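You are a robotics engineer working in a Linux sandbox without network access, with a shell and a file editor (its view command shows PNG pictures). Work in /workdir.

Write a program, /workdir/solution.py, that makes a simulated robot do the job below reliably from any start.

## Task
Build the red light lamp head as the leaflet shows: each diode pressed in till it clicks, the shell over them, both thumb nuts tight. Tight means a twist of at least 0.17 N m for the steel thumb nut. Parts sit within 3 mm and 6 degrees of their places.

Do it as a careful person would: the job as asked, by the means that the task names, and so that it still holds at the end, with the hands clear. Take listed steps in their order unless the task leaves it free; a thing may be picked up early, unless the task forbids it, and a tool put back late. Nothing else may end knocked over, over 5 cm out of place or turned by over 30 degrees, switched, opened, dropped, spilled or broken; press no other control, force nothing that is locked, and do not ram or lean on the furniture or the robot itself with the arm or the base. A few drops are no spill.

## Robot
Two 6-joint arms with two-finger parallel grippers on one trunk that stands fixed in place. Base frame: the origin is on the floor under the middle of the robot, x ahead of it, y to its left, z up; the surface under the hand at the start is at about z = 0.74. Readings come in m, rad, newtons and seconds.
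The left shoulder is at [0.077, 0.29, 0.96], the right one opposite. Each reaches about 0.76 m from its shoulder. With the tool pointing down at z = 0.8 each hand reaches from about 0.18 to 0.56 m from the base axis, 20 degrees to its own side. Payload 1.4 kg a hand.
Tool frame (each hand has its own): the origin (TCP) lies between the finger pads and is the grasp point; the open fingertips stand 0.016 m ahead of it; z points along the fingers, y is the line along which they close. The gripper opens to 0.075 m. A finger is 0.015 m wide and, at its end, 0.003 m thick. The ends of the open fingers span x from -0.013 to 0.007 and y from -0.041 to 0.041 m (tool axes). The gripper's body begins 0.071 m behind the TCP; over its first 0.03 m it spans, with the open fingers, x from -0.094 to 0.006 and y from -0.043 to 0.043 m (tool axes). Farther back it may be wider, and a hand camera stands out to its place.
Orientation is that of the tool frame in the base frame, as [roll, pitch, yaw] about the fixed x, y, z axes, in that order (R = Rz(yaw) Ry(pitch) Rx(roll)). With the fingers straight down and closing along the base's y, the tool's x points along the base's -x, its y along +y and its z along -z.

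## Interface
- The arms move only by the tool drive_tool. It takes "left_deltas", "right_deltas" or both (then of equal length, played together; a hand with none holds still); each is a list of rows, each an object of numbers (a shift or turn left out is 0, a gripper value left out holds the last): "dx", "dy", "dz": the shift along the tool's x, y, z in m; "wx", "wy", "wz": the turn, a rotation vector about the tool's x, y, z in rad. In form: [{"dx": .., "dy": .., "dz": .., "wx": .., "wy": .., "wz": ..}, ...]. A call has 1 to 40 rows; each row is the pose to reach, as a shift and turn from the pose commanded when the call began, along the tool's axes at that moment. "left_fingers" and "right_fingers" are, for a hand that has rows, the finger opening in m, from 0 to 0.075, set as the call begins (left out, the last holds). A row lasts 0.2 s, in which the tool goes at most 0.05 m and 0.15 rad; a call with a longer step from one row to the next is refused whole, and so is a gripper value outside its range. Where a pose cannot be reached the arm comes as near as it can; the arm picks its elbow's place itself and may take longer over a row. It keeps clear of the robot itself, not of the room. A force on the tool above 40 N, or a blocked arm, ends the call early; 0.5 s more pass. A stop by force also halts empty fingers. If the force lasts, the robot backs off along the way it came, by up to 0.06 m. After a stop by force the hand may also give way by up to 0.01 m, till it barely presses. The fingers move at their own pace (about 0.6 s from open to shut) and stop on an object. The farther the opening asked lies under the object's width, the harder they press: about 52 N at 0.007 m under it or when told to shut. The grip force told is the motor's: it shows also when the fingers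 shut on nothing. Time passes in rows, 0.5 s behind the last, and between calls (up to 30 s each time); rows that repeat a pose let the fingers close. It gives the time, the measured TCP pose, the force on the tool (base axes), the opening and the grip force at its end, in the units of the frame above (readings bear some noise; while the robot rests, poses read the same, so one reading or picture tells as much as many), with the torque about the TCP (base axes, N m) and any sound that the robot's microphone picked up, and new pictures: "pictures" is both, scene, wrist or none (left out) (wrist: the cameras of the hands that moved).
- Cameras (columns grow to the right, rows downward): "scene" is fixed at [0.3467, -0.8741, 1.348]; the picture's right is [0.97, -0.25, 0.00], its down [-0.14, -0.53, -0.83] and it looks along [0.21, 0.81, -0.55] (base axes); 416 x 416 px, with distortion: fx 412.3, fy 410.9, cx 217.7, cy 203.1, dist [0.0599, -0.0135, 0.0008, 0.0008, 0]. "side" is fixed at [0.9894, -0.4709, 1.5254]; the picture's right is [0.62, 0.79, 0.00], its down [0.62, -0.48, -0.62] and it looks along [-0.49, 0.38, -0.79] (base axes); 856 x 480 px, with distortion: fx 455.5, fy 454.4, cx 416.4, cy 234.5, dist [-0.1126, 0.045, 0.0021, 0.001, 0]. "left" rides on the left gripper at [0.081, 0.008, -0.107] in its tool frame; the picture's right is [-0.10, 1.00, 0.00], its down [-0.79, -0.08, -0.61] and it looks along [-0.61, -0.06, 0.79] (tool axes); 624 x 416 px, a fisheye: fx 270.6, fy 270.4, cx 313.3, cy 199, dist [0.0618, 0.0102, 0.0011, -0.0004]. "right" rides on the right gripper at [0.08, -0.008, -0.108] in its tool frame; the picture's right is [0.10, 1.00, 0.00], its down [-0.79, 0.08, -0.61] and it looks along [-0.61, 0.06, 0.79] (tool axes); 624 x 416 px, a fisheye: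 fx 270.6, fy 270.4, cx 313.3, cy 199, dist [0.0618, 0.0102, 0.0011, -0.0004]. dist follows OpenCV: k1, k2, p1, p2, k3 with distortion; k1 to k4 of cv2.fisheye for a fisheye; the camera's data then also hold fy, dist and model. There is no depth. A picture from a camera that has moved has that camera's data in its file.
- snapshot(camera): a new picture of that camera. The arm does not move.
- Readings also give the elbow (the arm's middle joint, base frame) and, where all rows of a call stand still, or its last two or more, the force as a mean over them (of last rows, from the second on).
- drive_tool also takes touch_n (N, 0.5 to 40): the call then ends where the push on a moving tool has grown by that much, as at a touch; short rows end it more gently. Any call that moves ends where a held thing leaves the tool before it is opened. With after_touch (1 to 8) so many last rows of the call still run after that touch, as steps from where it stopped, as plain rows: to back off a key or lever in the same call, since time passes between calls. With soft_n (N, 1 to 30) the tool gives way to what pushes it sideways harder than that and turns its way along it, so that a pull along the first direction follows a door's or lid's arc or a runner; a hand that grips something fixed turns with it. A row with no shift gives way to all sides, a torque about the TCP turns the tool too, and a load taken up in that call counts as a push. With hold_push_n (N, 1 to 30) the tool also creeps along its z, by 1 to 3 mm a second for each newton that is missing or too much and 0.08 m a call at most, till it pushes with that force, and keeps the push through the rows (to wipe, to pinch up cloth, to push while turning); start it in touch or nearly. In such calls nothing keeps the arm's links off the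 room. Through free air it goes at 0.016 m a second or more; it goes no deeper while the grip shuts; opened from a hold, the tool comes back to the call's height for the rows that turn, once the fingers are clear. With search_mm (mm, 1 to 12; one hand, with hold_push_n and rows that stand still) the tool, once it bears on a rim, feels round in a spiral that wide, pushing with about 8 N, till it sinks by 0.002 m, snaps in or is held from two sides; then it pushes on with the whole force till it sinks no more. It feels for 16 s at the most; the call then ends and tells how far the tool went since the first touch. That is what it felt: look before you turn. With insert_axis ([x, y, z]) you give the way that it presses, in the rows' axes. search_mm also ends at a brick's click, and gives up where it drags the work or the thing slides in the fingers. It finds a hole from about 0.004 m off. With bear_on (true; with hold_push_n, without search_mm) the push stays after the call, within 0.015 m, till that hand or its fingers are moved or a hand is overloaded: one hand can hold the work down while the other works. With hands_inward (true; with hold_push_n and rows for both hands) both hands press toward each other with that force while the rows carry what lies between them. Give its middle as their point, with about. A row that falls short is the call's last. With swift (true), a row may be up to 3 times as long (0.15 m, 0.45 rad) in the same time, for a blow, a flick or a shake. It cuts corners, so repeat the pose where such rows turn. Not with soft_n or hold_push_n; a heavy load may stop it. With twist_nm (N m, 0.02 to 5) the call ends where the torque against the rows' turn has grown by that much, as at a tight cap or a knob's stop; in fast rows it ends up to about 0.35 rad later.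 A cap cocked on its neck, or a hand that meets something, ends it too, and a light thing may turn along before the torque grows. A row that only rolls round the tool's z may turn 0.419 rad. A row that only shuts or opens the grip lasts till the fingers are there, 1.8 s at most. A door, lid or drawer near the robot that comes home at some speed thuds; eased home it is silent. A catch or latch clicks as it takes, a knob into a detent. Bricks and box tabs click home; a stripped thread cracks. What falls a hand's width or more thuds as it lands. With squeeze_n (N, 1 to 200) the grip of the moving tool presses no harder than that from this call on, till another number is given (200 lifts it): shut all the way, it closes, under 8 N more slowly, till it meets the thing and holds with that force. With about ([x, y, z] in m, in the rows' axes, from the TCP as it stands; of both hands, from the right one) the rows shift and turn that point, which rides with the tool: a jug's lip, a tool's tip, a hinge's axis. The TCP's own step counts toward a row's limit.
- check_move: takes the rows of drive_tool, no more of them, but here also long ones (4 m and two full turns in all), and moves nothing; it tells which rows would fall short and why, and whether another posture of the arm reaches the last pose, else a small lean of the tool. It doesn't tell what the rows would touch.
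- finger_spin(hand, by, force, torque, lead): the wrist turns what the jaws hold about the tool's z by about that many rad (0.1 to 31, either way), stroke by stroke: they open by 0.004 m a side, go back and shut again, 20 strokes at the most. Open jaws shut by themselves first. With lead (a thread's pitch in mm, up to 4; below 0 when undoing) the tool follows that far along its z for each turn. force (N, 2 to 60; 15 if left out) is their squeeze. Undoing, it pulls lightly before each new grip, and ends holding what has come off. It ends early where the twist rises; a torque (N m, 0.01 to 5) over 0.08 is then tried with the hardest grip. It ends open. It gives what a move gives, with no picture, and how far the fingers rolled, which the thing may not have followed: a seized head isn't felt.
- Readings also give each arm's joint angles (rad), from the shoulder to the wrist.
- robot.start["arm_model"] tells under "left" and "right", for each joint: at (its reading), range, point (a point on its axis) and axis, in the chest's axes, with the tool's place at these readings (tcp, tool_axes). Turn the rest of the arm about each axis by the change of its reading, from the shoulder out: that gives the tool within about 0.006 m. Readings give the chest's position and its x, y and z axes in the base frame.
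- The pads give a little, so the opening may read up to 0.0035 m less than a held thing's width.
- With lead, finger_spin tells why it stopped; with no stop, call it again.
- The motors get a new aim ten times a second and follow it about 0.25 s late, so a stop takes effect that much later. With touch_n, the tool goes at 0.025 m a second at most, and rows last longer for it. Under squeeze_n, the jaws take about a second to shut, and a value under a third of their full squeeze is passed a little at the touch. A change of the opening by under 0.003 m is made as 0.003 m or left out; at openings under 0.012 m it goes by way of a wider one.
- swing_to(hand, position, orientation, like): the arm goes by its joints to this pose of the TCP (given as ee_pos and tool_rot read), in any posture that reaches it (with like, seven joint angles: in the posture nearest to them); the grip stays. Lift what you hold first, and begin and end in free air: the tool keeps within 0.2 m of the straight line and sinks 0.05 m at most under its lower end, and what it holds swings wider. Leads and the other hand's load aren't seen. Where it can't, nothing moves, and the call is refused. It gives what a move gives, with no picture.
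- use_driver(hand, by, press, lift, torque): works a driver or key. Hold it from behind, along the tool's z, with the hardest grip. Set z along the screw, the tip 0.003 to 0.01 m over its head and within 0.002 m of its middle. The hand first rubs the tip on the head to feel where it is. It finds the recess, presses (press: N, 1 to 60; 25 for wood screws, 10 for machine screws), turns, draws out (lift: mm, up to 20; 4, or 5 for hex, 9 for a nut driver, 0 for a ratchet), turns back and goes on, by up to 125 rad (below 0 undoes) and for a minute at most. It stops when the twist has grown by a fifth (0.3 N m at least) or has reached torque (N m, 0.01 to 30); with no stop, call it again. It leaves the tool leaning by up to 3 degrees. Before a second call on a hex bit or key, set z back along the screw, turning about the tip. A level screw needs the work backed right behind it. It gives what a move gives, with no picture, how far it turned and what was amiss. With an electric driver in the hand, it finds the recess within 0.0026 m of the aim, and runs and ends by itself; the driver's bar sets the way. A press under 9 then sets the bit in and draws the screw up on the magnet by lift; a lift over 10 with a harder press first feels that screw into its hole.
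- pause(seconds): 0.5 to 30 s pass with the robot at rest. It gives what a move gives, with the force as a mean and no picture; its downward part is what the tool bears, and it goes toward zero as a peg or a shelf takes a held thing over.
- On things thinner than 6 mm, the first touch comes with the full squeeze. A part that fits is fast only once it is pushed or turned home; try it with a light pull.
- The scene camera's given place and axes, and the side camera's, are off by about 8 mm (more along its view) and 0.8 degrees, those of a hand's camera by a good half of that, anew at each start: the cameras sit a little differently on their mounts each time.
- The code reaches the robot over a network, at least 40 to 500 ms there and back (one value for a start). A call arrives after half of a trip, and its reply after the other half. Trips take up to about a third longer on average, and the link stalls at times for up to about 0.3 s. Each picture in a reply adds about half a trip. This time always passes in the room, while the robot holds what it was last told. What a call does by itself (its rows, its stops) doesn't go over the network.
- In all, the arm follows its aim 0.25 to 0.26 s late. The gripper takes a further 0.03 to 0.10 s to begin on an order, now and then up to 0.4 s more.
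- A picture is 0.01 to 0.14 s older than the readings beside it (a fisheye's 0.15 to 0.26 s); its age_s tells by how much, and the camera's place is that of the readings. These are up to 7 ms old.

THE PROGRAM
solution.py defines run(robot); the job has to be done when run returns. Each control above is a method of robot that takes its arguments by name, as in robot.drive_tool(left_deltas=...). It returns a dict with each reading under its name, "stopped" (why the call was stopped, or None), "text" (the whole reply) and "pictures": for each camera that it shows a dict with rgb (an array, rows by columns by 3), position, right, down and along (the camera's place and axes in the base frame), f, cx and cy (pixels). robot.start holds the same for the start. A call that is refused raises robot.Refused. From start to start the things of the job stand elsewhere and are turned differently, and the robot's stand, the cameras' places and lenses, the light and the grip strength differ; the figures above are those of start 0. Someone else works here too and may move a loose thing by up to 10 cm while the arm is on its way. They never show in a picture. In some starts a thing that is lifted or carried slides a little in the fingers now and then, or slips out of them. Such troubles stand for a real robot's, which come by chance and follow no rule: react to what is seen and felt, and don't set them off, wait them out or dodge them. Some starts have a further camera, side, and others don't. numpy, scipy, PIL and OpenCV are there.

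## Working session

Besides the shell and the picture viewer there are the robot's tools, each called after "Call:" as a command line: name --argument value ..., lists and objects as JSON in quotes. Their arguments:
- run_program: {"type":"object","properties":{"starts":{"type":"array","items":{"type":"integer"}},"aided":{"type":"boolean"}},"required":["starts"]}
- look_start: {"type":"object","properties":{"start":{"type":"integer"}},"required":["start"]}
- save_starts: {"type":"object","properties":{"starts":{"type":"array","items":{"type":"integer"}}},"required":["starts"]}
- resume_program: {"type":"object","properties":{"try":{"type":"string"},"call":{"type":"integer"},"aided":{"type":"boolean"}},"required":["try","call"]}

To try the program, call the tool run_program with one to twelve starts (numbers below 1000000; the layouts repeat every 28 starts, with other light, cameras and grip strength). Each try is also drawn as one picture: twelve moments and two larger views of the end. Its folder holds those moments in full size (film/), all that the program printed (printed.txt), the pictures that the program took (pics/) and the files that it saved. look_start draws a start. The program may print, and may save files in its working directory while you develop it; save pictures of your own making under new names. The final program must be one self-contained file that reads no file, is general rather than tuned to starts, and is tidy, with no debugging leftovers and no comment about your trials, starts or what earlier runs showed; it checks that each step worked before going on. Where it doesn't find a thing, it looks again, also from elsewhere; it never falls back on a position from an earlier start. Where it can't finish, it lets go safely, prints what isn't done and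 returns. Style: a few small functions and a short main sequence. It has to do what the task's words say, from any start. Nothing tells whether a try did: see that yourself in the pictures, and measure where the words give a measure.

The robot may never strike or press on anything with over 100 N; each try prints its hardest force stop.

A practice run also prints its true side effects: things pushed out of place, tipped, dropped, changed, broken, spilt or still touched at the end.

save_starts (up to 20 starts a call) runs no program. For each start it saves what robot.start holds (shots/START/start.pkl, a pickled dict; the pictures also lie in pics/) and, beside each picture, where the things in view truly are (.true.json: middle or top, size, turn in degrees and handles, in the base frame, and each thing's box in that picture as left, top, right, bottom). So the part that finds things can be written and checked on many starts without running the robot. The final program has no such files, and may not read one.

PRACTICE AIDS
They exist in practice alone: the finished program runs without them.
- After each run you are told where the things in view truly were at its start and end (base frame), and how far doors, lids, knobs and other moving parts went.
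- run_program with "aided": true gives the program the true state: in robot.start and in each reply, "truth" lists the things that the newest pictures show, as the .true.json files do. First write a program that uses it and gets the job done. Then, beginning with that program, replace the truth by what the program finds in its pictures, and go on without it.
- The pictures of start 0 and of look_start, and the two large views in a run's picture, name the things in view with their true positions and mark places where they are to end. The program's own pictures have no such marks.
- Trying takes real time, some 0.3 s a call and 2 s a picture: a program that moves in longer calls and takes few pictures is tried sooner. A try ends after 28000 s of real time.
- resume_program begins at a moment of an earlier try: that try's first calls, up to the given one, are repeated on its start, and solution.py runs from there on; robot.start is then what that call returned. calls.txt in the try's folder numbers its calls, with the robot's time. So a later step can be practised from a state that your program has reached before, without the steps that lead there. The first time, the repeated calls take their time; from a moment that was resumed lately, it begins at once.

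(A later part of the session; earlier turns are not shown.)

```bash
cd /workdir/dev && cat partsv.py model.py arm.py
```

```text
from diodev import *

# ---------------------------------------------------------------- the trays, the shell and the nuts in pictures

SHELL_HALF, NUT_HALF, NUT_RADIUS, FLOOR = 0.007, 0.007, 0.0123, 0.004
STUDS = np.array([[-0.078, 0, 0.054], [0.078, 0, 0.054]])
HOLDER = np.array([(x, y, 13) for x in (-69, -23, 23, 69) for y in (-23, 23)]) * MM


def grey(rgb):
    return rgb[..., 2] - 0.75 * rgb[..., 0]


def bright(rgb):
    return rgb.mean(-1)


def dark(rgb):
    return -rgb.mean(-1)


def holes(middles, radius):
    return [(middle + circle(16, radius), dark, 10) for middle in middles]


def top_edge(kind, shade):
    return Thing(kind, None).corners()[24:48], shade, 80


PARTS = {'tray': [top_edge('tray', bright)] + holes(HOLDER, 0.004),
         'dish': [top_edge('dish', lambda rgb: 2 * grey(rgb))],
         'shell': [top_edge('shell', bright)] + holes(SOCKETS * [1, 1, 0] + UP * SHELL_HALF, 0.0092) + holes(STUDS * [1, 1, 0] + UP * SHELL_HALF, 0.0034),
         'lamp': [top_edge('shell', bright)] + [(np.r_[circle(16, 0.0092, SHELL_HALF), HEAD[24:] - UP * MM] + [x, y, 0], dark, 10) for x, y, _ in SOCKETS],
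         'nut': [(circle(16, 0.0027, NUT_HALF), dark, 16)]}


def find_tray(views, kind, around):
    """The grey tray of the diodes or the blue one of the shell, in a list that is empty if it does not show."""
    patch = lambda rgb: np.clip(grey(rgb) / (rgb[..., 0] + 20) * 8 + 0.2, 0, 1)
    score, T = find_rectangle(views, patch, np.array(SOLIDS[kind][0][1:3]) * MM, 0.01, around, (0.15, 0.17))
    match, T, _ = fit_outline(views, PARTS[kind], T, ON_TABLE, (6, 4, 3, 2))
    say(kind, '%.2f %.2f' % (score, match), T[:2, 3] * 1e3)  #dbg
    return [Thing(kind, T)] * int(score > 0.4 and match > 0.25)


def white(rgb):
    return np.clip((rgb.min(-1) / (np.percentile(rgb.min(-1), 98.5) + 1) - 0.6) * 5, 0, 1)


def fit_shell(views, T, parts='shell'):
    match, T, _ = fit_outline(views, PARTS[parts], T, LEVEL, (6, 4, 3))
    return fit_outline(views, PARTS[parts], T, FREE, (4, 3, 2, 1.5))[:2]


def find_shell(views):
    """The loose shell, in a list that is empty if it does not show."""
    found = []
    for z in (FLOOR + SHELL_HALF, 0.05):
        T = find_rectangle(views, white, BOARD_HALF, z + SHELL_HALF, (0.42, -0.22), (0.2, 0.3))[1]
        found.append(fit_shell(views, shifted(T, UP * z)))
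    match, T = max(found, key=lambda f: f[0])
    say('shell %.2f' % match, T[:3, 3] * 1e3, T[:3, 2] * 57)  #dbg
    return [Thing('shell', T)] * int(match > 0.45)


def find_nuts(views, around, reach, things):
    """The nuts that the views show, each by the dark hole in its even top."""
    planes, scores = [plane(on_table(*around), z + 2 * NUT_HALF, reach, MM) for z in (0, FLOOR)], []
    for P in planes:
        dots, count = 0, 0
        for view in views:
            rgb, seen = view.map(P)
            light = cv2.GaussianBlur(np.log(bright(rgb) + 15), (0, 0), 1)
            ring = cv2.circle(np.zeros((15, 15), np.uint8), (7, 7), 7, 1)
            weight = cv2.erode(seen.astype(np.float32), disc(8)) * np.clip((0.38 - norm(P - view.eye)) / 0.1, 0, 1) * (unit(view.eye - P)[..., 2] > 0.5)
            dots, count = dots + cv2.dilate(np.clip(cv2.erode(light, ring) - light, 0, 0.6), disc(1)) * weight, count + weight
        scores.append(cv2.GaussianBlur(dots / (count + 0.2), (0, 0), 1))
    nuts, others = [], [t for t in things if t.kind in ('sink', 'shell', 'tray')]
    for k in peaks(np.max(scores, 0), 0.25, 20):
        p = planes[np.argmax(scores, 0)[k]][k] - UP * NUT_HALF
        if p[0] < LEAFLET_X - 0.015 and all(t.distance(p[None]) > 0.009 for t in others):
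            showing = [view for view in views if view.map(p + circle(4, 0.006, NUT_HALF))[1].all()] or views
            T = fit_outline(showing, PARTS['nut'], pose(p), UPRIGHT, (3, 2))[1]
            T[2, 3] = TABLE + NUT_HALF + FLOOR * any(t.kind == 'dish' and t.distance(p[None]) < 0.0095 for t in things)
            match, T, _ = fit_outline(showing, PARTS['nut'], T, SLIDING, (2, 1.5, 1))
            say('nut %.2f %.2f' % (np.max(scores, 0)[k], match), T[:3, 3] * 1e3)  #dbg
            nuts += [Thing('nut', T, 'steel')] * int(match > 0.45)
    return nuts
from room import *

# ---------------------------------------------------------------- the arms' geometry and its calibration

def read_pose(reply, side):
    return pose(reply[side + '_ee_pos'], Rotation.from_euler('xyz', reply[side + '_tool_rot']).as_matrix())


class Chain:
    """Forward and inverse kinematics of one arm."""
    UPPER, FORE, WRIST, REACH_OUT = 0.264, np.array([0.245, 0.06]), 0.074, 0.02
    TOOL = np.array([0.044, 0, 0.1662])
    FLIP = np.diag([-1., 1, -1])

    def __init__(self, start, side):
        model = start['arm_model'][side]
        self.sign = 1 if side == 'left' else -1
        self.range = np.delete(np.array(model['range']), 2, 0)
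        self.base = np.array(start['chest position']) + np.array(model['point'][0]) * [1, 1, 0]

    def frames(self, q):
        """Points on the joints' axes, the axes, and the tool's pose."""
        s = self.sign
        R1 = rot([0, 0, -s * q[0]])
        shoulder = self.base + R1[:, 0] * self.REACH_OUT
        elbow = shoulder + R1 @ [np.sin(q[1]), 0, np.cos(q[1])] * self.UPPER
        wrist = elbow + R1 @ rot([0, q[1] + q[2] - np.pi / 2, 0]) @ [self.FORE[0], 0, self.FORE[1]]
        R4 = R1 @ rot([0, q[1] + q[2] + q[3] - np.pi, 0])
        hub = wrist - R4[:, 2] * self.WRIST
        R6 = R4 @ rot([s * (q[4] - np.pi / 2), 0, 0]) @ rot([0, 0, s * q[5]]) @ self.FLIP
        points = np.array([self.base, shoulder, elbow, wrist, hub, hub])
        axes = np.array([-s * UP, R1[:, 1], R1[:, 1], R1[:, 1], s * R4[:, 0], -s * R6[:, 2]])
        return points, axes, pose(hub + R6 @ self.TOOL, R6)

    def fk(self, q):
        return self.frames(q)[2]

    def solve(self, T):
        """Joint angles for poses (..., 4, 4), and how far the elbow stays from straight (negative: out of reach)."""
        s, R = self.sign, T[..., :3, :3]
        hub = T[..., :3, 3] - R @ self.TOOL - self.base
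        yaw = np.arctan2(hub[..., 1], hub[..., 0])
        c, n = np.cos(yaw)[..., None], np.sin(yaw)[..., None]
        M = R @ self.FLIP
        M0, M1, M2 = c * M[..., 0, :] + n * M[..., 1, :], c * M[..., 1, :] - n * M[..., 0, :], M[..., 2, :]
        pitch = np.arctan2(M0[..., 2], M2[..., 2])
        swing, roll = -np.arcsin(np.clip(M1[..., 2], -1, 1)), np.arctan2(M1[..., 0], M1[..., 1])
        x = np.hypot(hub[..., 0], hub[..., 1]) - self.REACH_OUT + self.WRIST * np.sin(pitch)
        z = hub[..., 2] + self.WRIST * np.cos(pitch)
        fore = np.hypot(*self.FORE)
        cos = (x * x + z * z - self.UPPER ** 2 - fore ** 2) / (2 * self.UPPER * fore)
        bend = np.arccos(np.clip(cos, -1, 1))
        q2 = np.arctan2(x, z) - np.arctan2(fore * np.sin(bend), self.UPPER + fore * np.cos(bend))
        q3 = bend + np.arctan2(self.FORE[1], self.FORE[0])
        q = np.stack([-s * yaw, q2, q3, pitch + np.pi - q2 - q3, np.pi / 2 + s * swing, s * roll], -1)
        return q, np.where(cos < 1, bend - 0.2, 1 - cos - 0.2)


def finger_outline(opening):
    """Points on the outline of the fingertips as their own camera sees it, with the outline's direction and side."""
    corners = np.array([[6.5, 7, -8], [6.5, 2.7, 16], [6.5, 0, 16], [-4.7, 0, 16], [-22.9, 0.3, -4]]) / 1000 + [0, opening / 2, 0]
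    rows = [((a + t * (b - a)) * [1, s, 1], unit(b - a) * [1, s, 1], s) for s in (-1, 1)
            for a, b, n in zip(corners, corners[1:], (8, 2, 5, 6)) for t in np.linspace(0.2, 0.8, n)]
    return [np.array(column) for column in zip(*rows)]


def find_fingers(views, mount, opening):
    """Points of the fingers' outline, the pixels where they show, and the outline's normals there."""
    view, grey = views[0], np.percentile([v.rgb.mean(-1) for v in views], 70, axis=0).astype(np.float32)
    P, along, side = finger_outline(opening)

    def outline(shift):
        Q = apply(inv(mount @ pose(shift)), P)
        uv = view.lens(Q)
        return uv, unit(view.lens(Q + 1e-4 * along @ mount[:3, :3]) - uv) @ [[0, 1], [-1, 0]] * side[:, None]

    slides, best = np.stack(np.meshgrid(np.arange(-26, 27), np.arange(-26, 27)), -1).reshape(-1, 1, 2), (-np.inf, None)
    for depth in np.arange(-0.015, 0.0151, 0.003):
        uv, normal = outline([0, 0, depth])
        score = (view.sample(uv + slides + 1.5 * normal, grey) - view.sample(uv + slides - 1.2 * normal, grey)).sum(1)
        best = max(best, (score.max(), [*(-slides[score.argmax(), 0] * 0.148 / view.f), depth]))
    shift, offsets = best[1], np.arange(-3, 3.1, 0.25)
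    for _ in range(3):
        uv, normal = outline(shift)
        lines = cv2.GaussianBlur(view.sample(uv[:, None] + offsets[:, None] * normal[:, None], grey), (0, 1), 2)
        found = uv + normal * (offsets[0] + 0.25 * (peak(lines[:, 2:] - lines[:, :-2]) + 1))[:, None]
        shift = gauss_newton(lambda x: np.sum((outline(x)[0] - found) * normal, 1), shift, 3, 0.4)[0]
    return P, found, normal


class ArmModel:
    """Where the fingers and the camera truly are for given joint readings.

    Its unknowns x: the joints' zeros (6), the camera's seat (6), the joints' give (4), the shoulder's place and lean (5).
    """
    MASSES = np.array([1.47, 0.98, 0.47, 0.4, 0.7])
    GUESS = np.r_[np.zeros(12), 0.0006, 0.0016, 0.007, 0.012, np.zeros(5)]
    SPREAD = np.r_[[0.03] * 6, [0.004] * 3, [0.006] * 3, 0.0003, 0.0004, 0.0015, 0.003, 0.012, 0.004, 0.005, 0.006, 0.012]
    PLAY = np.array([0.0016, 0.0004, 0, 0, 0.0004, 0])

    def __init__(self, start, side):
        self.chain, self.x, self.lens = Chain(start, side), self.GUESS.copy(), View(start['pictures'][side])
        self.nominal_mount = inv(read_pose(start, side)) @ self.lens.T
        self.fingers, self.sightings = None, []

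    def load(self, q):
        """The torque of the arm's weight at joints 2 to 5."""
        P, A, T = self.chain.frames(q)
        centres = np.r_[(P[1:4] + P[2:5]) / 2, P[4:5], apply(T, [[-0.035, 0, -0.09]])]
        return np.array([9.81 * self.MASSES[j - 1:] @ (centres[j - 1:] - P[j]) @ np.cross(A[j], UP) for j in range(1, 5)])

    def bend(self, load, x):
        return x[:6] + np.r_[0, x[12:16] * load, 0]

    def shoulder(self, x):
        return pose(self.chain.base) @ twist(np.r_[x[16:21], 0]) @ pose(-self.chain.base)

    def tool(self, q):
        return self.shoulder(self.x) @ self.chain.fk(q + self.bend(self.load(q), self.x))

    def mount(self, x=None):
        return self.nominal_mount @ twist((self.x if x is None else x)[6:12])

    def joints(self, T):
        """The joint readings at which the tool truly is at T."""
        q = self.chain.solve(inv(self.shoulder(self.x)) @ T)[0]
        return q - self.bend(self.load(q - self.x[:6]), self.x)

    def room(self, T):
        """How far poses (..., 4, 4) stay from the joints' limits; negative where they are out of reach."""
        q, stretch = self.chain.solve(inv(self.shoulder(self.x)) @ T)
        q = q - self.x[:6]
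        return np.minimum(stretch - self.x[2], np.minimum(q - self.chain.range[:, 0], self.chain.range[:, 1] - q).min(-1))

    def note_sink(self, q, seen, weight, place):
        """Keeps the sink's pose in the camera's frame, as seen at joint readings q, for the calibration."""
        axes = self.chain.frames(q)
        camera = axes[2] @ self.nominal_mount @ seen
        play = np.vstack([camera[:3, :3].T @ np.cross(axes[1], camera[:3, 3] - axes[0]).T, camera[:3, :3].T @ axes[1].T])
        spread = np.linalg.inv(weight.T @ weight) * 3 + play @ play.T * 0.0007 ** 2 + np.diag([0.0002] * 3 + [0.001] * 3) ** 2
        self.sightings.append((q, self.load(q), inv(seen), np.linalg.inv(np.linalg.cholesky(spread)), place))

    def misses(self, x, places):
        mount, back = self.mount(x), inv(self.shoulder(x))
        rows = [W @ untwist(unseen @ inv(self.chain.fk(q + self.bend(load, x)) @ mount) @ back @ places[k]) for q, load, unseen, W, k in self.sightings]
        if self.fingers:
            P, uv, normal = self.fingers
            rows.append(np.sum((self.lens.lens(apply(inv(mount), P)) - uv) * normal, 1) / 0.4)
        return np.concatenate(rows + [(x - self.GUESS) / self.SPREAD])


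def calibrate(models, places):
    """Fits the arms' errors and the places where the sink stood to all sightings of it."""
    n = len(ArmModel.GUESS)
    first = np.ravel([[S[0, 3], S[1, 3], yaw_of(S)] for S in places])
    stands = lambda x: on_table(*x[n * len(models):].reshape(-1, 3).T)
    misses = lambda x: np.concatenate([m.misses(x[n * k:n * k + n], stands(x)) for k, m in enumerate(models)] + [x[n * len(models):] - first])
    x = gauss_newton(misses, np.concatenate([m.x for m in models] + [first]), 3, 3)[0]
    for k, m in enumerate(models):
        m.x = x[n * k:n * k + n]
    return list(stands(x))
from model import *

# ---------------------------------------------------------------- moving and looking

class Arm:
    """One arm, moved and read in true poses, among the known things."""

    def __init__(self, robot, side, things):
        self.robot, self.side, self.things, self.model = robot, side, things, ArmModel(robot.start, side)
        self.chain, self.other, self.parked, self.held, self.clicks = self.model.chain, None, False, None, 0
        self.q = self.chain.solve(read_pose(robot.start, side))[0]
        self.note(robot.start)
        self.aim = self.read

    def note(self, reply):
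        self.reply, self.read = reply, read_pose(reply, self.side)
        motors = self.chain.solve(self.read)[0]
        self.q = np.clip(self.q, motors - self.model.PLAY, motors + self.model.PLAY)
        self.opening, self.clicks = reply[self.side + '_opening'], self.clicks + ('snap' in reply['text'])
        self.force, self.moment = np.array(reply[self.side + '_ft_force']), np.array(reply[self.side + '_moment'])  #dbg
        trace(self, reply)  #dbg
        return reply

    @property
    def T(self):
        return self.model.tool(self.q)

    def drive(self, aims, fingers=None, pace=0.04, **options):
        """Sends poses in the motors' own terms, with further rows between those that lie far apart."""
        if fingers is not None:
            options[self.side + '_fingers'] = float(np.clip(fingers, 0, OPEN))
        way = []
        for start, goal in zip([self.aim] + aims, aims):
            step = untwist(inv(start) @ goal)
            n = int(max(norm(step[:3]) / pace, norm(step[3:]) / 0.135)) + 1
            way += [start @ twist(step * k / n) for k in range(1, n + 1)]
        for rows in (way[k:k + 40] for k in range(0, len(way), 40)):
            options[self.side + '_deltas'] = [dict(zip(('dx', 'dy', 'dz', 'wx', 'wy', 'wz'), untwist(inv(self.aim) @ T).tolist())) for T in rows]
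            reply, self.aim = self.note(self.robot.drive_tool(**options)), rows[-1]
            if reply['stopped'] or 'hold_push_n' in options:
                self.aim = self.read
                break
        return reply

    def follow(self, poses, **options):
        return self.drive([self.chain.fk(self.model.joints(T)) for T in poses], **options)

    def move(self, T, pace=0.015, **options):
        return self.follow([T, T], pace=pace, **options)

    def push(self, force, **options):
        """Presses downward, and keeps pressing."""
        return self.drive([self.aim] * 7, hold_push_n=force, **options)

    def rise(self, height, **options):
        return self.drive([shifted(self.aim, UP * height)] * 2, pace=0.008, **options)

    def catch_up(self):
        """In free air, draws what is known of the commanded pose toward the readings; tells whether it was far off."""
        lag = untwist(inv(self.aim) @ self.read)
        far = norm(lag[:3]) > 0.006 or norm(lag[3:]) > 0.02
        self.aim = self.aim @ twist(lag * (1 if far else 0.25))
        return far

    def arch(self, goal):
        """Poses on the way by the joints to a goal, with the shoulder or the elbow lifted enough to pass the things."""
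        start, points, s = self.chain.solve(self.aim)[0], hand_points(self.opening), np.linspace(0, 1, 25)
        points = np.r_[points, apply(self.held.grasp, self.held.corners(8))] if self.held else points
        true = lambda q: self.model.tool(np.clip(q, *self.chain.range.T))
        ways = []
        for lift, joint in [(0, 1), *((lift, joint) for lift in (0.05, 0.1, 0.17, 0.27, 0.4) for joint in (1, 2))]:
            way = start + np.outer(s, goal - start) - np.outer(abs(np.sin(np.pi * s)) ** 0.7, np.eye(6)[joint] * lift)
            gaps = clearance(self.things, np.array([true(q) for q in way]), points)
            spare = (gaps - np.minimum(0.024, np.minimum(gaps[0] + 0.08 * s, gaps[-1] + 0.08 * (1 - s)))).min()
            ways.append((-spare, len(ways), way))
            if spare > -0.002:
                break
        if min(ways)[0] > 0.008: say('   tight way', min(ways)[:2])  #dbg
        return np.clip(min(ways)[2], *self.chain.range.T)

    def travel(self, T, **options):
        """Goes to a pose in free air, with the other arm out of the way."""
        self.other.park()
        self.parked = False
        self.swing(T, **options)

    def park(self):
        if not self.parked:
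            self.swing(pose([0.22, 0.43 * self.chain.sign, 0.95], facing(0)))
            self.parked = True

    def swing(self, T, **options):
        """Goes to a pose in an arch, and once more if the arm ends elsewhere."""
        self.catch_up()
        for _ in range(2):
            way = self.arch(self.model.joints(T))
            poses = [self.chain.fk(q) for q in way]
            steps = np.array([untwist(inv(a) @ b) for a, b in zip(poses, poses[1:])])
            rows = np.r_[0, np.cumsum(np.maximum(norm(steps[:, :3]) / 0.03, norm(steps[:, 3:]) / 0.12) + 0.01)]
            at = np.r_[np.linspace(0, rows[-1], int(rows[-1]) + 2)[1:], rows[-1]]
            self.drive([self.chain.fk(q) for q in np.transpose([np.interp(at, rows, q) for q in way.T])], **options)
            if self.reply['stopped']:
                self.rise(0.05)
            elif not self.catch_up():
                break
            say('   travel missed', (self.T[:3, 3] - T[:3, 3]) * 1e3, T[:3, 3] * 1e3, np.degrees(way[-1]))  #dbg

    def settle(self, T, within=0.0007, tries=5):
        """Works off what the joints' friction leaves of the way to T."""
        for _ in range(tries):
            miss = T[:3, 3] - self.T[:3, 3]
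            if norm(miss) < within:
                break
            self.drive([shifted(self.aim, 0.5 * np.clip(miss, -0.004, 0.004))])

    def grip(self, opening, **options):
        return self.drive([self.aim] * 3, opening, **options)

    def look(self):
        reply = self.robot.snapshot(camera=self.side)
        view = View(reply['pictures'][self.side])
        view.q, view.T = self.q, self.T @ self.model.mount()
        view.hide(apply(inv(self.model.mount()), P) for P in hand_outlines(self.opening))
        trace_view(view, reply, self)  #dbg
        return view

    def outward(self, P):
        """The heading from the shoulder to points."""
        return np.arctan2(P[..., 1] - self.chain.base[1], P[..., 0] - self.chain.base[0])

    def rate(self, poses, points, wanted, without=()):
        """A cost of each pose, for nearness to the joints' limits and for less than the wanted clearance."""
        room, cost = self.model.room(poses), np.full(len(poses), np.inf)
        reached = room > 0.03
        gaps = clearance([t for t in self.things if t not in without], poses[reached], points, wanted)
        cost[reached] = np.where(gaps > wanted / 8, 4 * (1 - gaps / wanted) ** 2, np.inf) + np.maximum(0.25 - room[reached], 0) * 4
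        return cost

    def choose(self, poses, cost, further):
        """The index of the pose that costs least, or None; further rates some of them, given by their indices."""
        cost = cost + 0.12 * abs(self.chain.solve(poses)[0] - self.q).max(-1) + np.random.uniform(0, 0.1, len(poses))
        order = np.argsort(np.where(self.model.room(poses) > 0.03, cost, np.inf))
        best = np.inf, -1
        for some in (order[k:k + 300] for k in range(0, len(order), 300)):
            if cost[some[0]] >= best[0]:
                break
            best = min(best, *zip(cost[some] + further(some), some))
        self.cost = best[0]  #dbg
        return best[1] if np.isfinite(best[0]) else None

    def look_at(self, points, earlier=(), near=0.15):
        """A picture that adds as much as may be to what the earlier ones show of the points, from about so near."""
        points, count = np.reshape(points, (-1, 3)), 2500
        heading, tilt, x, z = np.random.uniform([-np.pi, -0.5, -0.5, 0.85], [np.pi, 0.75, -0.1, 1.6], (count, 4)).T
        R, eye = facing(heading, tilt), self.model.mount()[:3, 3]
        sight = eye + unit(np.stack([x - 0.15, 0 * x, 1 + 0 * x], -1)) * (z * near)[:, None]
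        poses = pose(points[np.random.randint(len(points), size=count)] - np.einsum('nij,nj->ni', R, sight), R)
        cameras, lens = poses @ self.model.mount(), self.model.lens
        lens.hide(apply(inv(self.model.mount()), P) for P in hand_outlines(OPEN + 0.002) + hand_outlines(OPEN - 0.025))
        away = cameras[:, None, :3, 3] - points
        gain = lens.shows(lens.lens(apply(inv(cameras), points))) * worth(away, near)
        for view in earlier:
            alike = np.clip(np.sum(unit(away) * unit(view.eye - points), -1), 0.5, 1)
            gain *= 1 - view.shows(view.pixels(points)) * np.sqrt(worth(view.eye - points, near)) * 0.95 * alike
        k = self.choose(poses, 4 - 4 * gain.sum(1) / (gain.sum(1).max() + 1e-9), lambda k: self.rate(poses[k], hand_points(OPEN), 0.03))
        if k is None:
            raise Stuck('the hand finds no place to look from')
        self.travel(poses[k], fingers=OPEN)
        return self.look()

    def survey(self, points, count, near):
        views = []
        for _ in range(count):
            views.append(self.look_at(points, views, near))
        return views


def worth(away, near):
    """How good a look at a point is from a camera that lies so far away from it."""
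    return np.minimum(near / norm(away), 1) ** 1.5 * np.clip((unit(away)[..., 2] - 0.4) * 4, 0, 1)
```

```bash
cd /workdir/dev && cat calib.py handle.py small.py
```

```text
from arm import *

# ---------------------------------------------------------------- step 1: find the heat sink, and calibrate on it

def spot_sink(views):
    """The sink's rough place in whichever pictures show it."""
    found = [find_rectangle([view], green, BOARD_HALF, BOARD_TOP, (0.45, -0.1), (0.2, 0.3)) for view in views]
    found = [S for score, S in sorted(found, key=lambda f: -f[0]) if score > 0.45]
    return min(found, key=lambda S: sum(norm(S[:3, 3] - other[:3, 3]) for other in found), default=None)


def calibration_poses(arm, S, count):
    """Poses as unlike as may be from which the hand's camera sees the sink, well above the table."""
    heading, tilt, roll = (np.random.uniform(-1, 1, (6000, 3)) * [2.6, 0.9, 0.25]).T
    T = pose(S[:3, 3] + np.random.uniform([-0.22, -0.16, 0.095], [0.06, 0.16, 0.17], (6000, 3)),
             facing(heading, tilt) @ rot(np.outer(roll, [1, 0, 0])))
    camera = T @ arm.model.nominal_mount
    hand, seen = apply(T, np.r_[BODY, [[0, 0, 0]]]), apply(inv(camera), apply(S, SOCKETS))
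    good = (arm.model.room(T) > 0.1) & (hand[..., 2].min(1) > TABLE + 0.09) & (hand[..., 0].max(1) < 0.6) \
        & (norm(seen).max(1) < 0.32) & (abs(arm.model.lens.lens(seen) - [312, 95]) < [170, 70]).all((1, 2)) \
        & (unit(camera[:, :3, 3] - S[:3, 3])[:, 2] > 0.45)
    good[good] = clearance([], T[good], hand_points(OPEN)) > 0.025
    found, chosen = arm.chain.solve(T[good])[0], [arm.q]
    for _ in range(min(count, len(found))):
        chosen.append(found[norm((found[:, None] - chosen) * [2, 2, 1.5, 1, 1, 0.6]).min(1).argmax()])
    return [arm.chain.fk(q) for q in sorted(chosen[1:], key=lambda q: q[5])]


def sight_sink(arm, S, count):
    views = []
    for T in calibration_poses(arm, S, count):
        arm.travel(T, fingers=OPEN)
        views.append(arm.look())
    return views


def note_sightings(arm, views, S, place, within):
    """Keeps for the calibration what the views show of the sink near S; gives how many showed it."""
    before = len(arm.model.sightings)
    for view in views:
        view.T = arm.model.tool(view.q) @ arm.model.mount()
        rough = find_rectangle([view], green, BOARD_HALF, BOARD_TOP, S[:2, 3], (0.04, 0.04))[1] if within > 0.02 else S
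        found = track_sink(view, nearer_twin(rough, S))
        if found and norm(found[0][:3, 3] - S[:3, 3]) < within and norm(untwist(inv(S) @ found[0])[3:]) < 5 * within:
            arm.model.note_sink(view.q, inv(view.T) @ found[0], found[1], place)
    return len(arm.model.sightings) - before


def calibrate_arms(robot, arms, sink):
    """Finds the sink, and from many pictures of it how the hands and their cameras truly stand."""
    models = [arm.model for arm in arms]
    for _ in range(4):
        for arm in arms:
            arm.park()
            arm.model.x = ArmModel.GUESS.copy()
        S = spot_sink([View(robot.snapshot(camera=name)['pictures'][name]) for name in robot.start['pictures'] if name in ('scene', 'side')]
                      + [arm.look() for arm in arms])
        if S is None:
            continue
        sink.T, views = S, []
        for arm in arms:
            views.append(sight_sink(arm, S, 8))
            arm.model.fingers = find_fingers(views[-1], arm.model.nominal_mount, arm.opening)
        for within in (0.07, 0.012, 0.004):
            for model in models:
                model.sightings = []
            counts = [note_sightings(arm, own, sink.T, 0, within) for arm, own in zip(arms, views)]
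            sink.T, = calibrate(models, [sink.T])
        say('cal', counts, [m.misses(m.x, [sink.T]).std().round(2) for m in models], sink.T[:2, 3] * 1e3, np.degrees(yaw_of(sink.T)))  #dbg
        if min(counts) >= 6 and max(model.misses(model.x, [sink.T]).std() for model in models) < 1.6:
            return
    raise Stuck('the heat sink was not found')
from calib import *
from partsv import *

# ---------------------------------------------------------------- taking and setting down

def of_kind(things, *kinds):
    return [t for t in things if t.kind in kinds]


def holds(arm):
    """Whether the fingers still close on the held thing; if not, the hand counts as empty."""
    if arm.held and abs(arm.opening + 0.0012 - arm.held.width) > 0.003:
        say('   LOST', arm.held.kind, arm.opening)  #dbg
        arm.held = None
    return bool(arm.held)


def let_go(arm, opening):
    arm.grip(opening)
    arm.held = None
    arm.rise(0.035)


def take(arm, thing, opening, squeeze, sighted):
    """Takes a thing by its planned grasp, and tells whether it came along; sighted gives its pose anew from a last picture."""
    arm.travel(shifted(thing.T @ inv(thing.grasp), UP * 0.028), fingers=opening)
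    seen = sighted(arm.look())
    if seen is None:
        say('   not there')  #dbg
        return False
    goal = seen @ inv(thing.grasp)
    arm.move(shifted(goal, UP * 0.018))
    arm.settle(shifted(goal, UP * 0.018), 0.001, 3)
    if not arm.move(goal, pace=0.004, touch_n=5)['stopped']:
        arm.settle(goal, tries=3)
    say('   take: seen shift', (seen - thing.T)[:3, 3] * 1e3, 'miss', untwist(inv(goal) @ arm.T) * [1e3, 1e3, 1e3, 57, 57, 57], 'F', arm.force)  #dbg
    if arm.T[2, 3] - goal[2, 3] < 0.003:
        arm.held, thing.grasp = thing, pose((inv(arm.T) @ seen)[:3, 3] * [1, 0, 1], thing.grasp[:3, :3])
        arm.grip(0, squeeze_n=squeeze)
    if not holds(arm):
        let_go(arm, opening)
        return False
    arm.things.remove(thing)
    arm.rise(0.03)
    return holds(arm)


def set_down(arm, goal):
    """Lowers the held thing till it rests, with the hand at about the goal, and lets go; tells whether it was still held."""
    thing = arm.held
    arm.travel(shifted(goal, UP * 0.02))
    if not holds(arm):
        return False
    arm.move(shifted(goal, UP * 0.006), pace=0.008)
    arm.move(shifted(goal, UP * -0.008), pace=0.0015, touch_n=2)
    say('   down: miss', untwist(inv(goal) @ arm.T) * [1e3, 1e3, 1e3, 57, 57, 57], 'dz %.1f' % ((arm.T - goal)[2, 3] * 1e3), 'F', arm.force)  #dbg
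    thing.T = arm.T @ thing.grasp
    arm.things.append(thing)
    let_go(arm, thing.width + 0.016)
    return True


# ---------------------------------------------------------------- step 2: look round, and draw the sink near to both hands

SHELL_SEAT = pose(UP * (BOARD_TOP + SHELL_HALF))


def resight_sink(view, sink):
    """Brings the sink's place up to date, and gives its pose just as this view shows it, or None."""
    if sink.covered:
        T = fit_outline([view], PARTS['lamp'], sink.T @ SHELL_SEAT, ON_TABLE, (10, 7, 5))[1]
        match, T, _ = fit_outline([view], PARTS['lamp'], T, LEVEL, (4, 3, 2, 1.5))
        sink.match = match  #dbg
        found = match > 0.45 and [T @ inv(SHELL_SEAT)]
    else:
        found = track_sink(view, sink.T, [k for k in range(8) if k not in sink.filled], (0.01, 0.01, 0.002, 0.004, 0.004, 0.05), 0)
    if found:
        sink.T = on_table(*found[0][:2, 3], yaw_of(found[0]))
        return pose(found[0][:3, 3], sink.T[:3, :3])


def search_sink(view, sink, reach):
    """Like resight_sink, for a sink that may have moved by so much."""
    seen, known = resight_sink(view, sink), sink.T
    if seen is None:
        feature, z = (white, BOARD_TOP + 2 * SHELL_HALF) if sink.covered else (green, BOARD_TOP)
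        sink.T = nearer_twin(find_rectangle([view], feature, BOARD_HALF, z, sink.at[:2], (reach, reach))[1], known)
        seen = resight_sink(view, sink)
        sink.T = known if seen is None else sink.T
    return seen


def refind_sink(arm, sink):
    """Looks for the sink where it was and round about."""
    views = []
    for k in range(6):
        views.append(arm.look_at(sink.at + circle(12, 0.05 + 0.02 * k, BOARD_TOP), views, 0.2 + 0.015 * k))
        if search_sink(views[-1], sink, 0.15) is not None:
            return
    raise Stuck('the heat sink was lost from sight')


def survey(arm, sink):
    """Looks over the whole table with both hands, and finds all loose things anew."""
    views, things = [], arm.things
    for hand in (arm, arm.other):
        area = np.stack(grid(np.arange(0.22, 0.66, 0.04), np.arange(0, 0.47, 0.04) * hand.chain.sign - 0.09, [TABLE + 0.01]), -1)
        views += hand.survey(area, 6, 0.25)
    if all(resight_sink(view, sink) is None for view in sorted(views, key=lambda view: norm(view.eye - sink.at))[:4]):
        refind_sink(arm.other, sink)
    things[:] = [sink] + (find_tray(views, 'tray', (0.5, 0.1)) or of_kind(things, 'tray')) + (find_tray(views, 'dish', (0.5, -0.33)) or of_kind(things, 'dish'))
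    things += [] if sink.covered else find_shell(views)
    things += find_nuts(views, (0.42, -0.09), (0.25, 0.48), things)
    things += find_diodes(views, (0.42, -0.09), (0.25, 0.48), things) if len(sink.filled) < len(SOCKETS) else []
    say('survey t=%.0f' % arm.reply['clock'], [(d.colour[0], *(d.at * 1e3).round().astype(int).tolist(), round(float(d.match), 2)) for d in of_kind(things, 'diode')])  #dbg


def long_grasps(top, depths):
    """Poses in the hand of the sink or the shell, held across its width so deep under its top, and a cost for each."""
    side, tilt, depth, along = grid((0, np.pi), rad(np.arange(-10, 41, 5)), depths, (-0.012, -0.006, 0, 0.006, 0.012))
    R = facing(side, tilt)
    return inv(pose(np.stack([along, 0 * along, top - depth], -1) - R @ [0, 0, TIP], R)), abs(tilt) + 40 * abs(along)


def bench_cost(left, right, places):
    """A cost for how well both hands work on the sink at these places."""
    cost = 8 * norm(places[:, :2, 3] - [0.32, -0.06]) + np.sin(yaw_of(places) - rad(40)) ** 2
    for arm, points in ((left, SOCKETS[[0, 1, 6, 7]]), (right, STUDS)):
        for p in apply(places, points + UP * 0.02).swapaxes(0, 1):
            cost += 5 * np.maximum(0.45 - arm.model.room(pose(p, facing(arm.outward(p)))), 0)
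    return cost


def free_places(things, half):
    """Places on the near part of the table for a flat thing of this half size, and a cost for what lies close by."""
    places = on_table(*grid(np.arange(0.26, 0.43, 0.02), np.arange(-0.3, 0.1, 0.02), rad(np.arange(-180, 180, 10))))
    gaps = clearance([Thing(t.kind, shifted(t.T, UP * 0.03)) for t in things], places, plane(pose(), 0.038, half, 0.014).reshape(-1, 3))
    return places[gaps > 0.008], 3 * (1 - gaps[gaps > 0.008] / 0.03) ** 2


def draw_sink_near(left, right, sink):
    """Carries the sink to the bench, where both hands reach it from above."""
    for _ in range(6):
        refind_sink(right, sink)
        places, cost = free_places([t for t in right.things if t is not sink], BOARD_HALF)
        cost += bench_cost(left, right, places)
        if bench_cost(left, right, sink.T[None]) < cost.min() + 0.5:
            return say('bench', sink.at * 1e3, np.degrees(yaw_of(sink.T)), cost.min())  #dbg
            return
        arm = right if sink.at[1] < 0.03 else left
        good, (grasps, awkward) = np.argsort(cost)[:150], long_grasps(BOARD_TOP, (0.013, 0.018))
        poses = sink.T @ inv(grasps)
        onward = lambda k: [min(cost[good] - cost.min() + arm.rate(places[good] @ inv(g), hand_points(OPEN)[::5], 0.004, [sink])) for g in grasps[k]]
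        k = arm.choose(poses, awkward, lambda k: arm.rate(poses[k], hand_points(OPEN), 0.005) + onward(k))
        sink.grasp, sink.width = None if k is None else grasps[k], 2 * BOARD_HALF[1]
        if k is not None and take(arm, sink, OPEN, 35, lambda view: resight_sink(view, sink)):
            poses = places @ inv(sink.grasp)
            k = arm.choose(poses, cost, lambda k: arm.rate(poses[k], hand_points(OPEN), 0.004))
            set_down(arm, shifted(arm.T, -UP * 0.025) if k is None else poses[k])
            sink.T = on_table(*(arm.T @ sink.grasp)[:2, 3], yaw_of(arm.T @ sink.grasp))
        arm.things += [sink] * (sink not in arm.things)
    raise Stuck('the heat sink could not be drawn near')


def refine_calibration(arms, sink, first):
    """Adds pictures of the sink at its new place to the calibration."""
    for arm in arms:
        note_sightings(arm, sight_sink(arm, sink.T, 4), sink.T, 1, 0.008)
    sink.T = calibrate([arm.model for arm in arms], [first, sink.T])[1]
    say('recal', [(len(a.model.sightings), round(float(a.model.misses(a.model.x, [first, sink.T]).std()), 2)) for a in arms])  #dbg
from handle import *

# ---------------------------------------------------------------- bringing a diode or a nut upright into an upright hand

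# The hand's tilts at which it can stand a thing on the table.
STANDING = rad([-41, 53])


def round_grasps(middle, side, tilts):
    """Ways to hold a round thing across its side (from, to along its axis): its pose in the hand, the tilt, a cost."""
    tilt, x, z = grid(rad(tilts), np.arange(-6, 7, 3) * MM, np.arange(9, 18.1, 1.5) * MM)
    grasps = pose(np.stack([x, 0 * x, z], -1), facing(0 * tilt, tilt).swapaxes(1, 2)) @ pose(-UP * middle)
    x_on, _, z_on = apply(grasps, np.outer(np.linspace(*side, 14), UP)).transpose(2, 0, 1)
    inside = np.min([TIP - z_on, FINGER_BACK - x_on, (x_on - FINGER[0, 1] + 0.91 * (TIP - z_on)) * 0.74], 0)
    contact = np.clip(inside / MM / 4 + 0.55, 0, 1).sum(1)
    cost = 8 / (contact + 0.5) + np.where((tilt > STANDING[0]) & (tilt < STANDING[1]), 1.5 * (tilt != 0) + 0.5 * abs(tilt), 6 + 0.5 * abs(np.cos(tilt)))
    usable = (contact > 1) & ((tilt != 0) | ((x == 0) & (abs(z - 0.014) < 0.0025)))
    return grasps[usable], tilt[usable], cost[usable]


def grasps_of(kind):
    """Poses of a diode or nut in the hand, with the hand's tilt at which it is upright, a cost, and the width held."""
    if kind == 'nut':
        ways = round_grasps(0, (-NUT_HALF, NUT_HALF), np.arange(-30, 51, 5))
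        return *ways, np.full(len(ways[0]), 2 * NUT_RADIUS)
    grasps, tilt, cost = round_grasps(HEAD_MIDDLE, (-0.005, 0.008), np.r_[-120:-55:10, -48:-35:2, -30:41:10, 44:55:3, 60:121:10])
    ends = np.array([pose([x * MM, 0, z * MM], rot([s * np.pi / 2, 0, 0])) for x in (-2, 0, 2) for z in (11, 13) for s in (-1, 1)])
    ones = np.ones(len(ends))
    return np.r_[grasps, ends], np.r_[tilt, ones * np.pi], np.r_[cost, ones * 9], np.r_[2 * RADIUS + 0 * tilt, ones * 2 * HALF_LENGTH]


def plan_grasp(arm, thing):
    """Notes the best way to take a diode or nut, and gives the opening to approach it with, or None."""
    grasps, tilt, cost, width = grasps_of(thing.kind)
    k, spin, slack = grid(np.arange(len(grasps)), rad(np.arange(0, 360, 15)), (0.008, 0.014))
    spun = thing.T @ pose(R=turn(spin))
    poses = spun @ inv(grasps[k])
    cost = cost[k] + 0.6 * (slack < 0.01) + 0.5 * abs(poses[:, 2, 1]) + np.random.uniform(0, max(thing.tries, 0), len(grasps))[k]
    cost[(poses[:, 2, 2] > -0.55) | (apply(poses, BODY)[..., 2].min(1) < TABLE + 0.001)] = np.inf

    def further(some):
        extra, others = np.zeros(len(some)), [t for t in arm.things if t is not thing]
        for held, wide in set(zip(width[k[some]], slack[some])):
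            these = (width[k[some]] == held) & (slack[some] == wide)
            points = np.r_[hand_points(held + wide), finger_points(held)[:80]]
            blocked = clearance(others, shifted(poses[some[these]], UP * 0.012), points, 0.003) < 0.001
            extra[these] = np.where(blocked, np.inf, arm.rate(poses[some[these]], points, 0.003, [thing]))
        return extra

    best = arm.choose(poses, cost, further)
    if best is not None:
        say('   plan', arm.side, 'lean %.0f' % np.degrees(tilt[k[best]]), 'at', grasps[k[best]][:3, 3] * 1e3, 'w', width[k[best]], slack[best], 'tilt %.0f roll %.0f' % (np.degrees(np.arcsin(-poses[best][2, 0])), np.degrees(np.arcsin(poses[best][2, 1]))), 'cost %.1f of %.1f' % (cost[best], arm.cost))  #dbg
        thing.T, thing.grasp, thing.tilt, thing.width = spun[best], grasps[k[best]], tilt[k[best]], width[k[best]]
        return thing.width + slack[best]


def inspect(arm, thing):
    """Looks closely at a diode or nut and its neighbours; gives it as it is found now, or None."""
    p, trays = thing.at, [t for t in of_kind(arm.things, 'tray', 'dish') if t.distance(thing.at[None]) < 0.03]
    views = arm.survey(p + circle(5, 0.012), 3 if trays and thing.kind == 'diode' else 2, 0.15)
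    for tray in trays:
        match, T, _ = fit_outline(views, PARTS[tray.kind], tray.T, ON_TABLE, (5, 3, 2))
        tray.T = T if match > 0.3 else tray.T
    near = lambda t: t.kind == thing.kind and norm((t.at - p)[:2]) < 0.045
    found = [t for t in (find_diodes if thing.kind == 'diode' else find_nuts)(views, p[:2], (0.07, 0.07), arm.things) if near(t)]
    arm.things[:] = [t for t in arm.things if not near(t) and not any(t.kind == f.kind and norm(t.at - f.at) < 0.012 for f in found)] + found
    again = min((t for t in found if t.colour == thing.colour), key=lambda t: norm(t.at - p), default=None)
    if again:
        again.tries = thing.tries
        check(views[-1], again)  #dbg
    return again


def stage(arm):
    """Stands the held diode or nut on the free table, or else lays it there so that it can be taken at a slant."""
    thing, sign = arm.held, arm.chain.sign
    x, y, heading, option = grid(np.arange(0.24, 0.47, 0.02), np.arange(0, 0.41, 0.02) * sign, rad(np.arange(-180, 180, 15)), range(4))
    spots, room = on_table(x, y, heading), np.concatenate([circle(12, 0.04, 0.012), circle(6, 0.02, 0.012)])
    cost = 3 * np.hypot(x - 0.31, y + 0.06 - 0.14 * sign)
    if STANDING[0] < thing.tilt < STANDING[1]:
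        lean = -0.02 * option * np.sign(thing.tilt)
        places = spots @ pose(-UP * thing.corners()[:, 2].min(), rot(np.outer(lean, [0, -1, 0])))
        then = pose(spots[:, :3, 3] + UP * 0.027, facing(arm.outward(spots[:, :3, 3])))
        cost += 20 * abs(lean)
    else:
        places = spots @ pose(UP * RADIUS, rot([0, -np.pi / 2, 0]) @ turn(option * np.pi / 2))
        then = spots @ pose([-0.012, 0, 0.022], facing(0, rad(49)))
    poses, points = places @ inv(thing.grasp), hand_points(thing.width + 0.016)
    cost[poses[:, 2, 2] > -0.55] = np.inf
    further = lambda k: arm.rate(shifted(poses[k], UP * MM), points, 0.005) + arm.rate(then[k], points, 0.005) \
        + np.where(clearance(arm.things, spots[k], room) < 0.011, 10, 0) + 6 * np.maximum(0.45 - arm.model.room(then[k]), 0)
    k = arm.choose(poses, cost, further)
    if k is None:
        raise Stuck('no free place was found for a %s' % thing.kind)
    say('   stage at', spots[k][:2, 3] * 1e3, 'heading %.0f option %d cost %.1f' % (np.degrees(heading[k]), option[k], arm.cost))  #dbg
    thing.tries = -2
    return set_down(arm, poses[k])


def fetch(hand, sink, kind, colour):
    """Gives the arm that holds a diode or nut upright in its upright hand, by way of the table where that is needed."""
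    lost = False
    for _ in range(12):
        loose = lambda: [t for t in of_kind(hand.things, kind) if t.colour == colour]
        if lost or min((t.tries for t in loose()), default=9) > 2:
            survey(hand, sink)
        thing, lost = min(loose(), key=lambda t: 0.15 * t.tries + norm(t.at - sink.at), default=None), True
        if thing:
            arm = min(hand, hand.other, key=lambda arm: norm((thing.at - arm.chain.base)[:2]) - 0.12 * (arm is hand))
            thing = inspect(arm, thing)
        if not thing:
            say('   not found')  #dbg
            continue
        opening, ready = plan_grasp(arm, thing), thing.T[2, 2] > 0.999
        thing.tries = max(thing.tries, 0) + 1

        def sighted(view):
            match, T = align(view, head_parts(colour) if kind == 'diode' else PARTS[kind], thing.T)
            return T if match > 0.35 else None

        if not opening: say('   no plan')  #dbg
        if not opening or not take(arm, thing, opening, 200, sighted):
            lost = thing not in arm.things
        elif ready and thing.tilt == 0:
            return arm
        else:
            lost = not stage(arm)
    raise Stuck('no %s %s could be taken' % (colour, kind))


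def hover(arm, sink, point, heading):
    """Brings the middle of the held thing to just above a point of the sink; gives the hand's pose for that point, or None."""
    at = lambda S, height: pose(apply(S, point) + UP * height - facing(heading) @ arm.held.grasp[:3, 3], facing(heading))
    arm.travel(at(sink.T, 0.038))
    if not holds(arm):
        return None
    arm.move(at(sink.T, 0.024))
    S = resight_sink(arm.look(), sink)
    if S is None or not holds(arm):
        say('   no sink' if S is None else '   lost')  #dbg
        return None
    arm.move(at(S, 0.012), pace=0.005)
    arm.settle(at(S, 0.012), 0.0005, 3)
    check_hover(arm, sink, point, at(S, 0.012))  #dbg
    return at(S, 0) if holds(arm) else None


def fit_part(left, right, sink, kind, colour, put):
    """Fetches a diode or nut till put, which is given the arm that holds it, has fitted it; gives that arm."""
    for _ in range(6):
        arm = fetch(left if kind == 'diode' else right, sink, kind, colour)
        if put(arm):
            return arm
        if not (holds(arm) and stage(arm)):
            survey(arm, sink)
        draw_sink_near(left, right, sink)
    raise Stuck('a %s %s could not be put in its place' % (colour, kind))
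```

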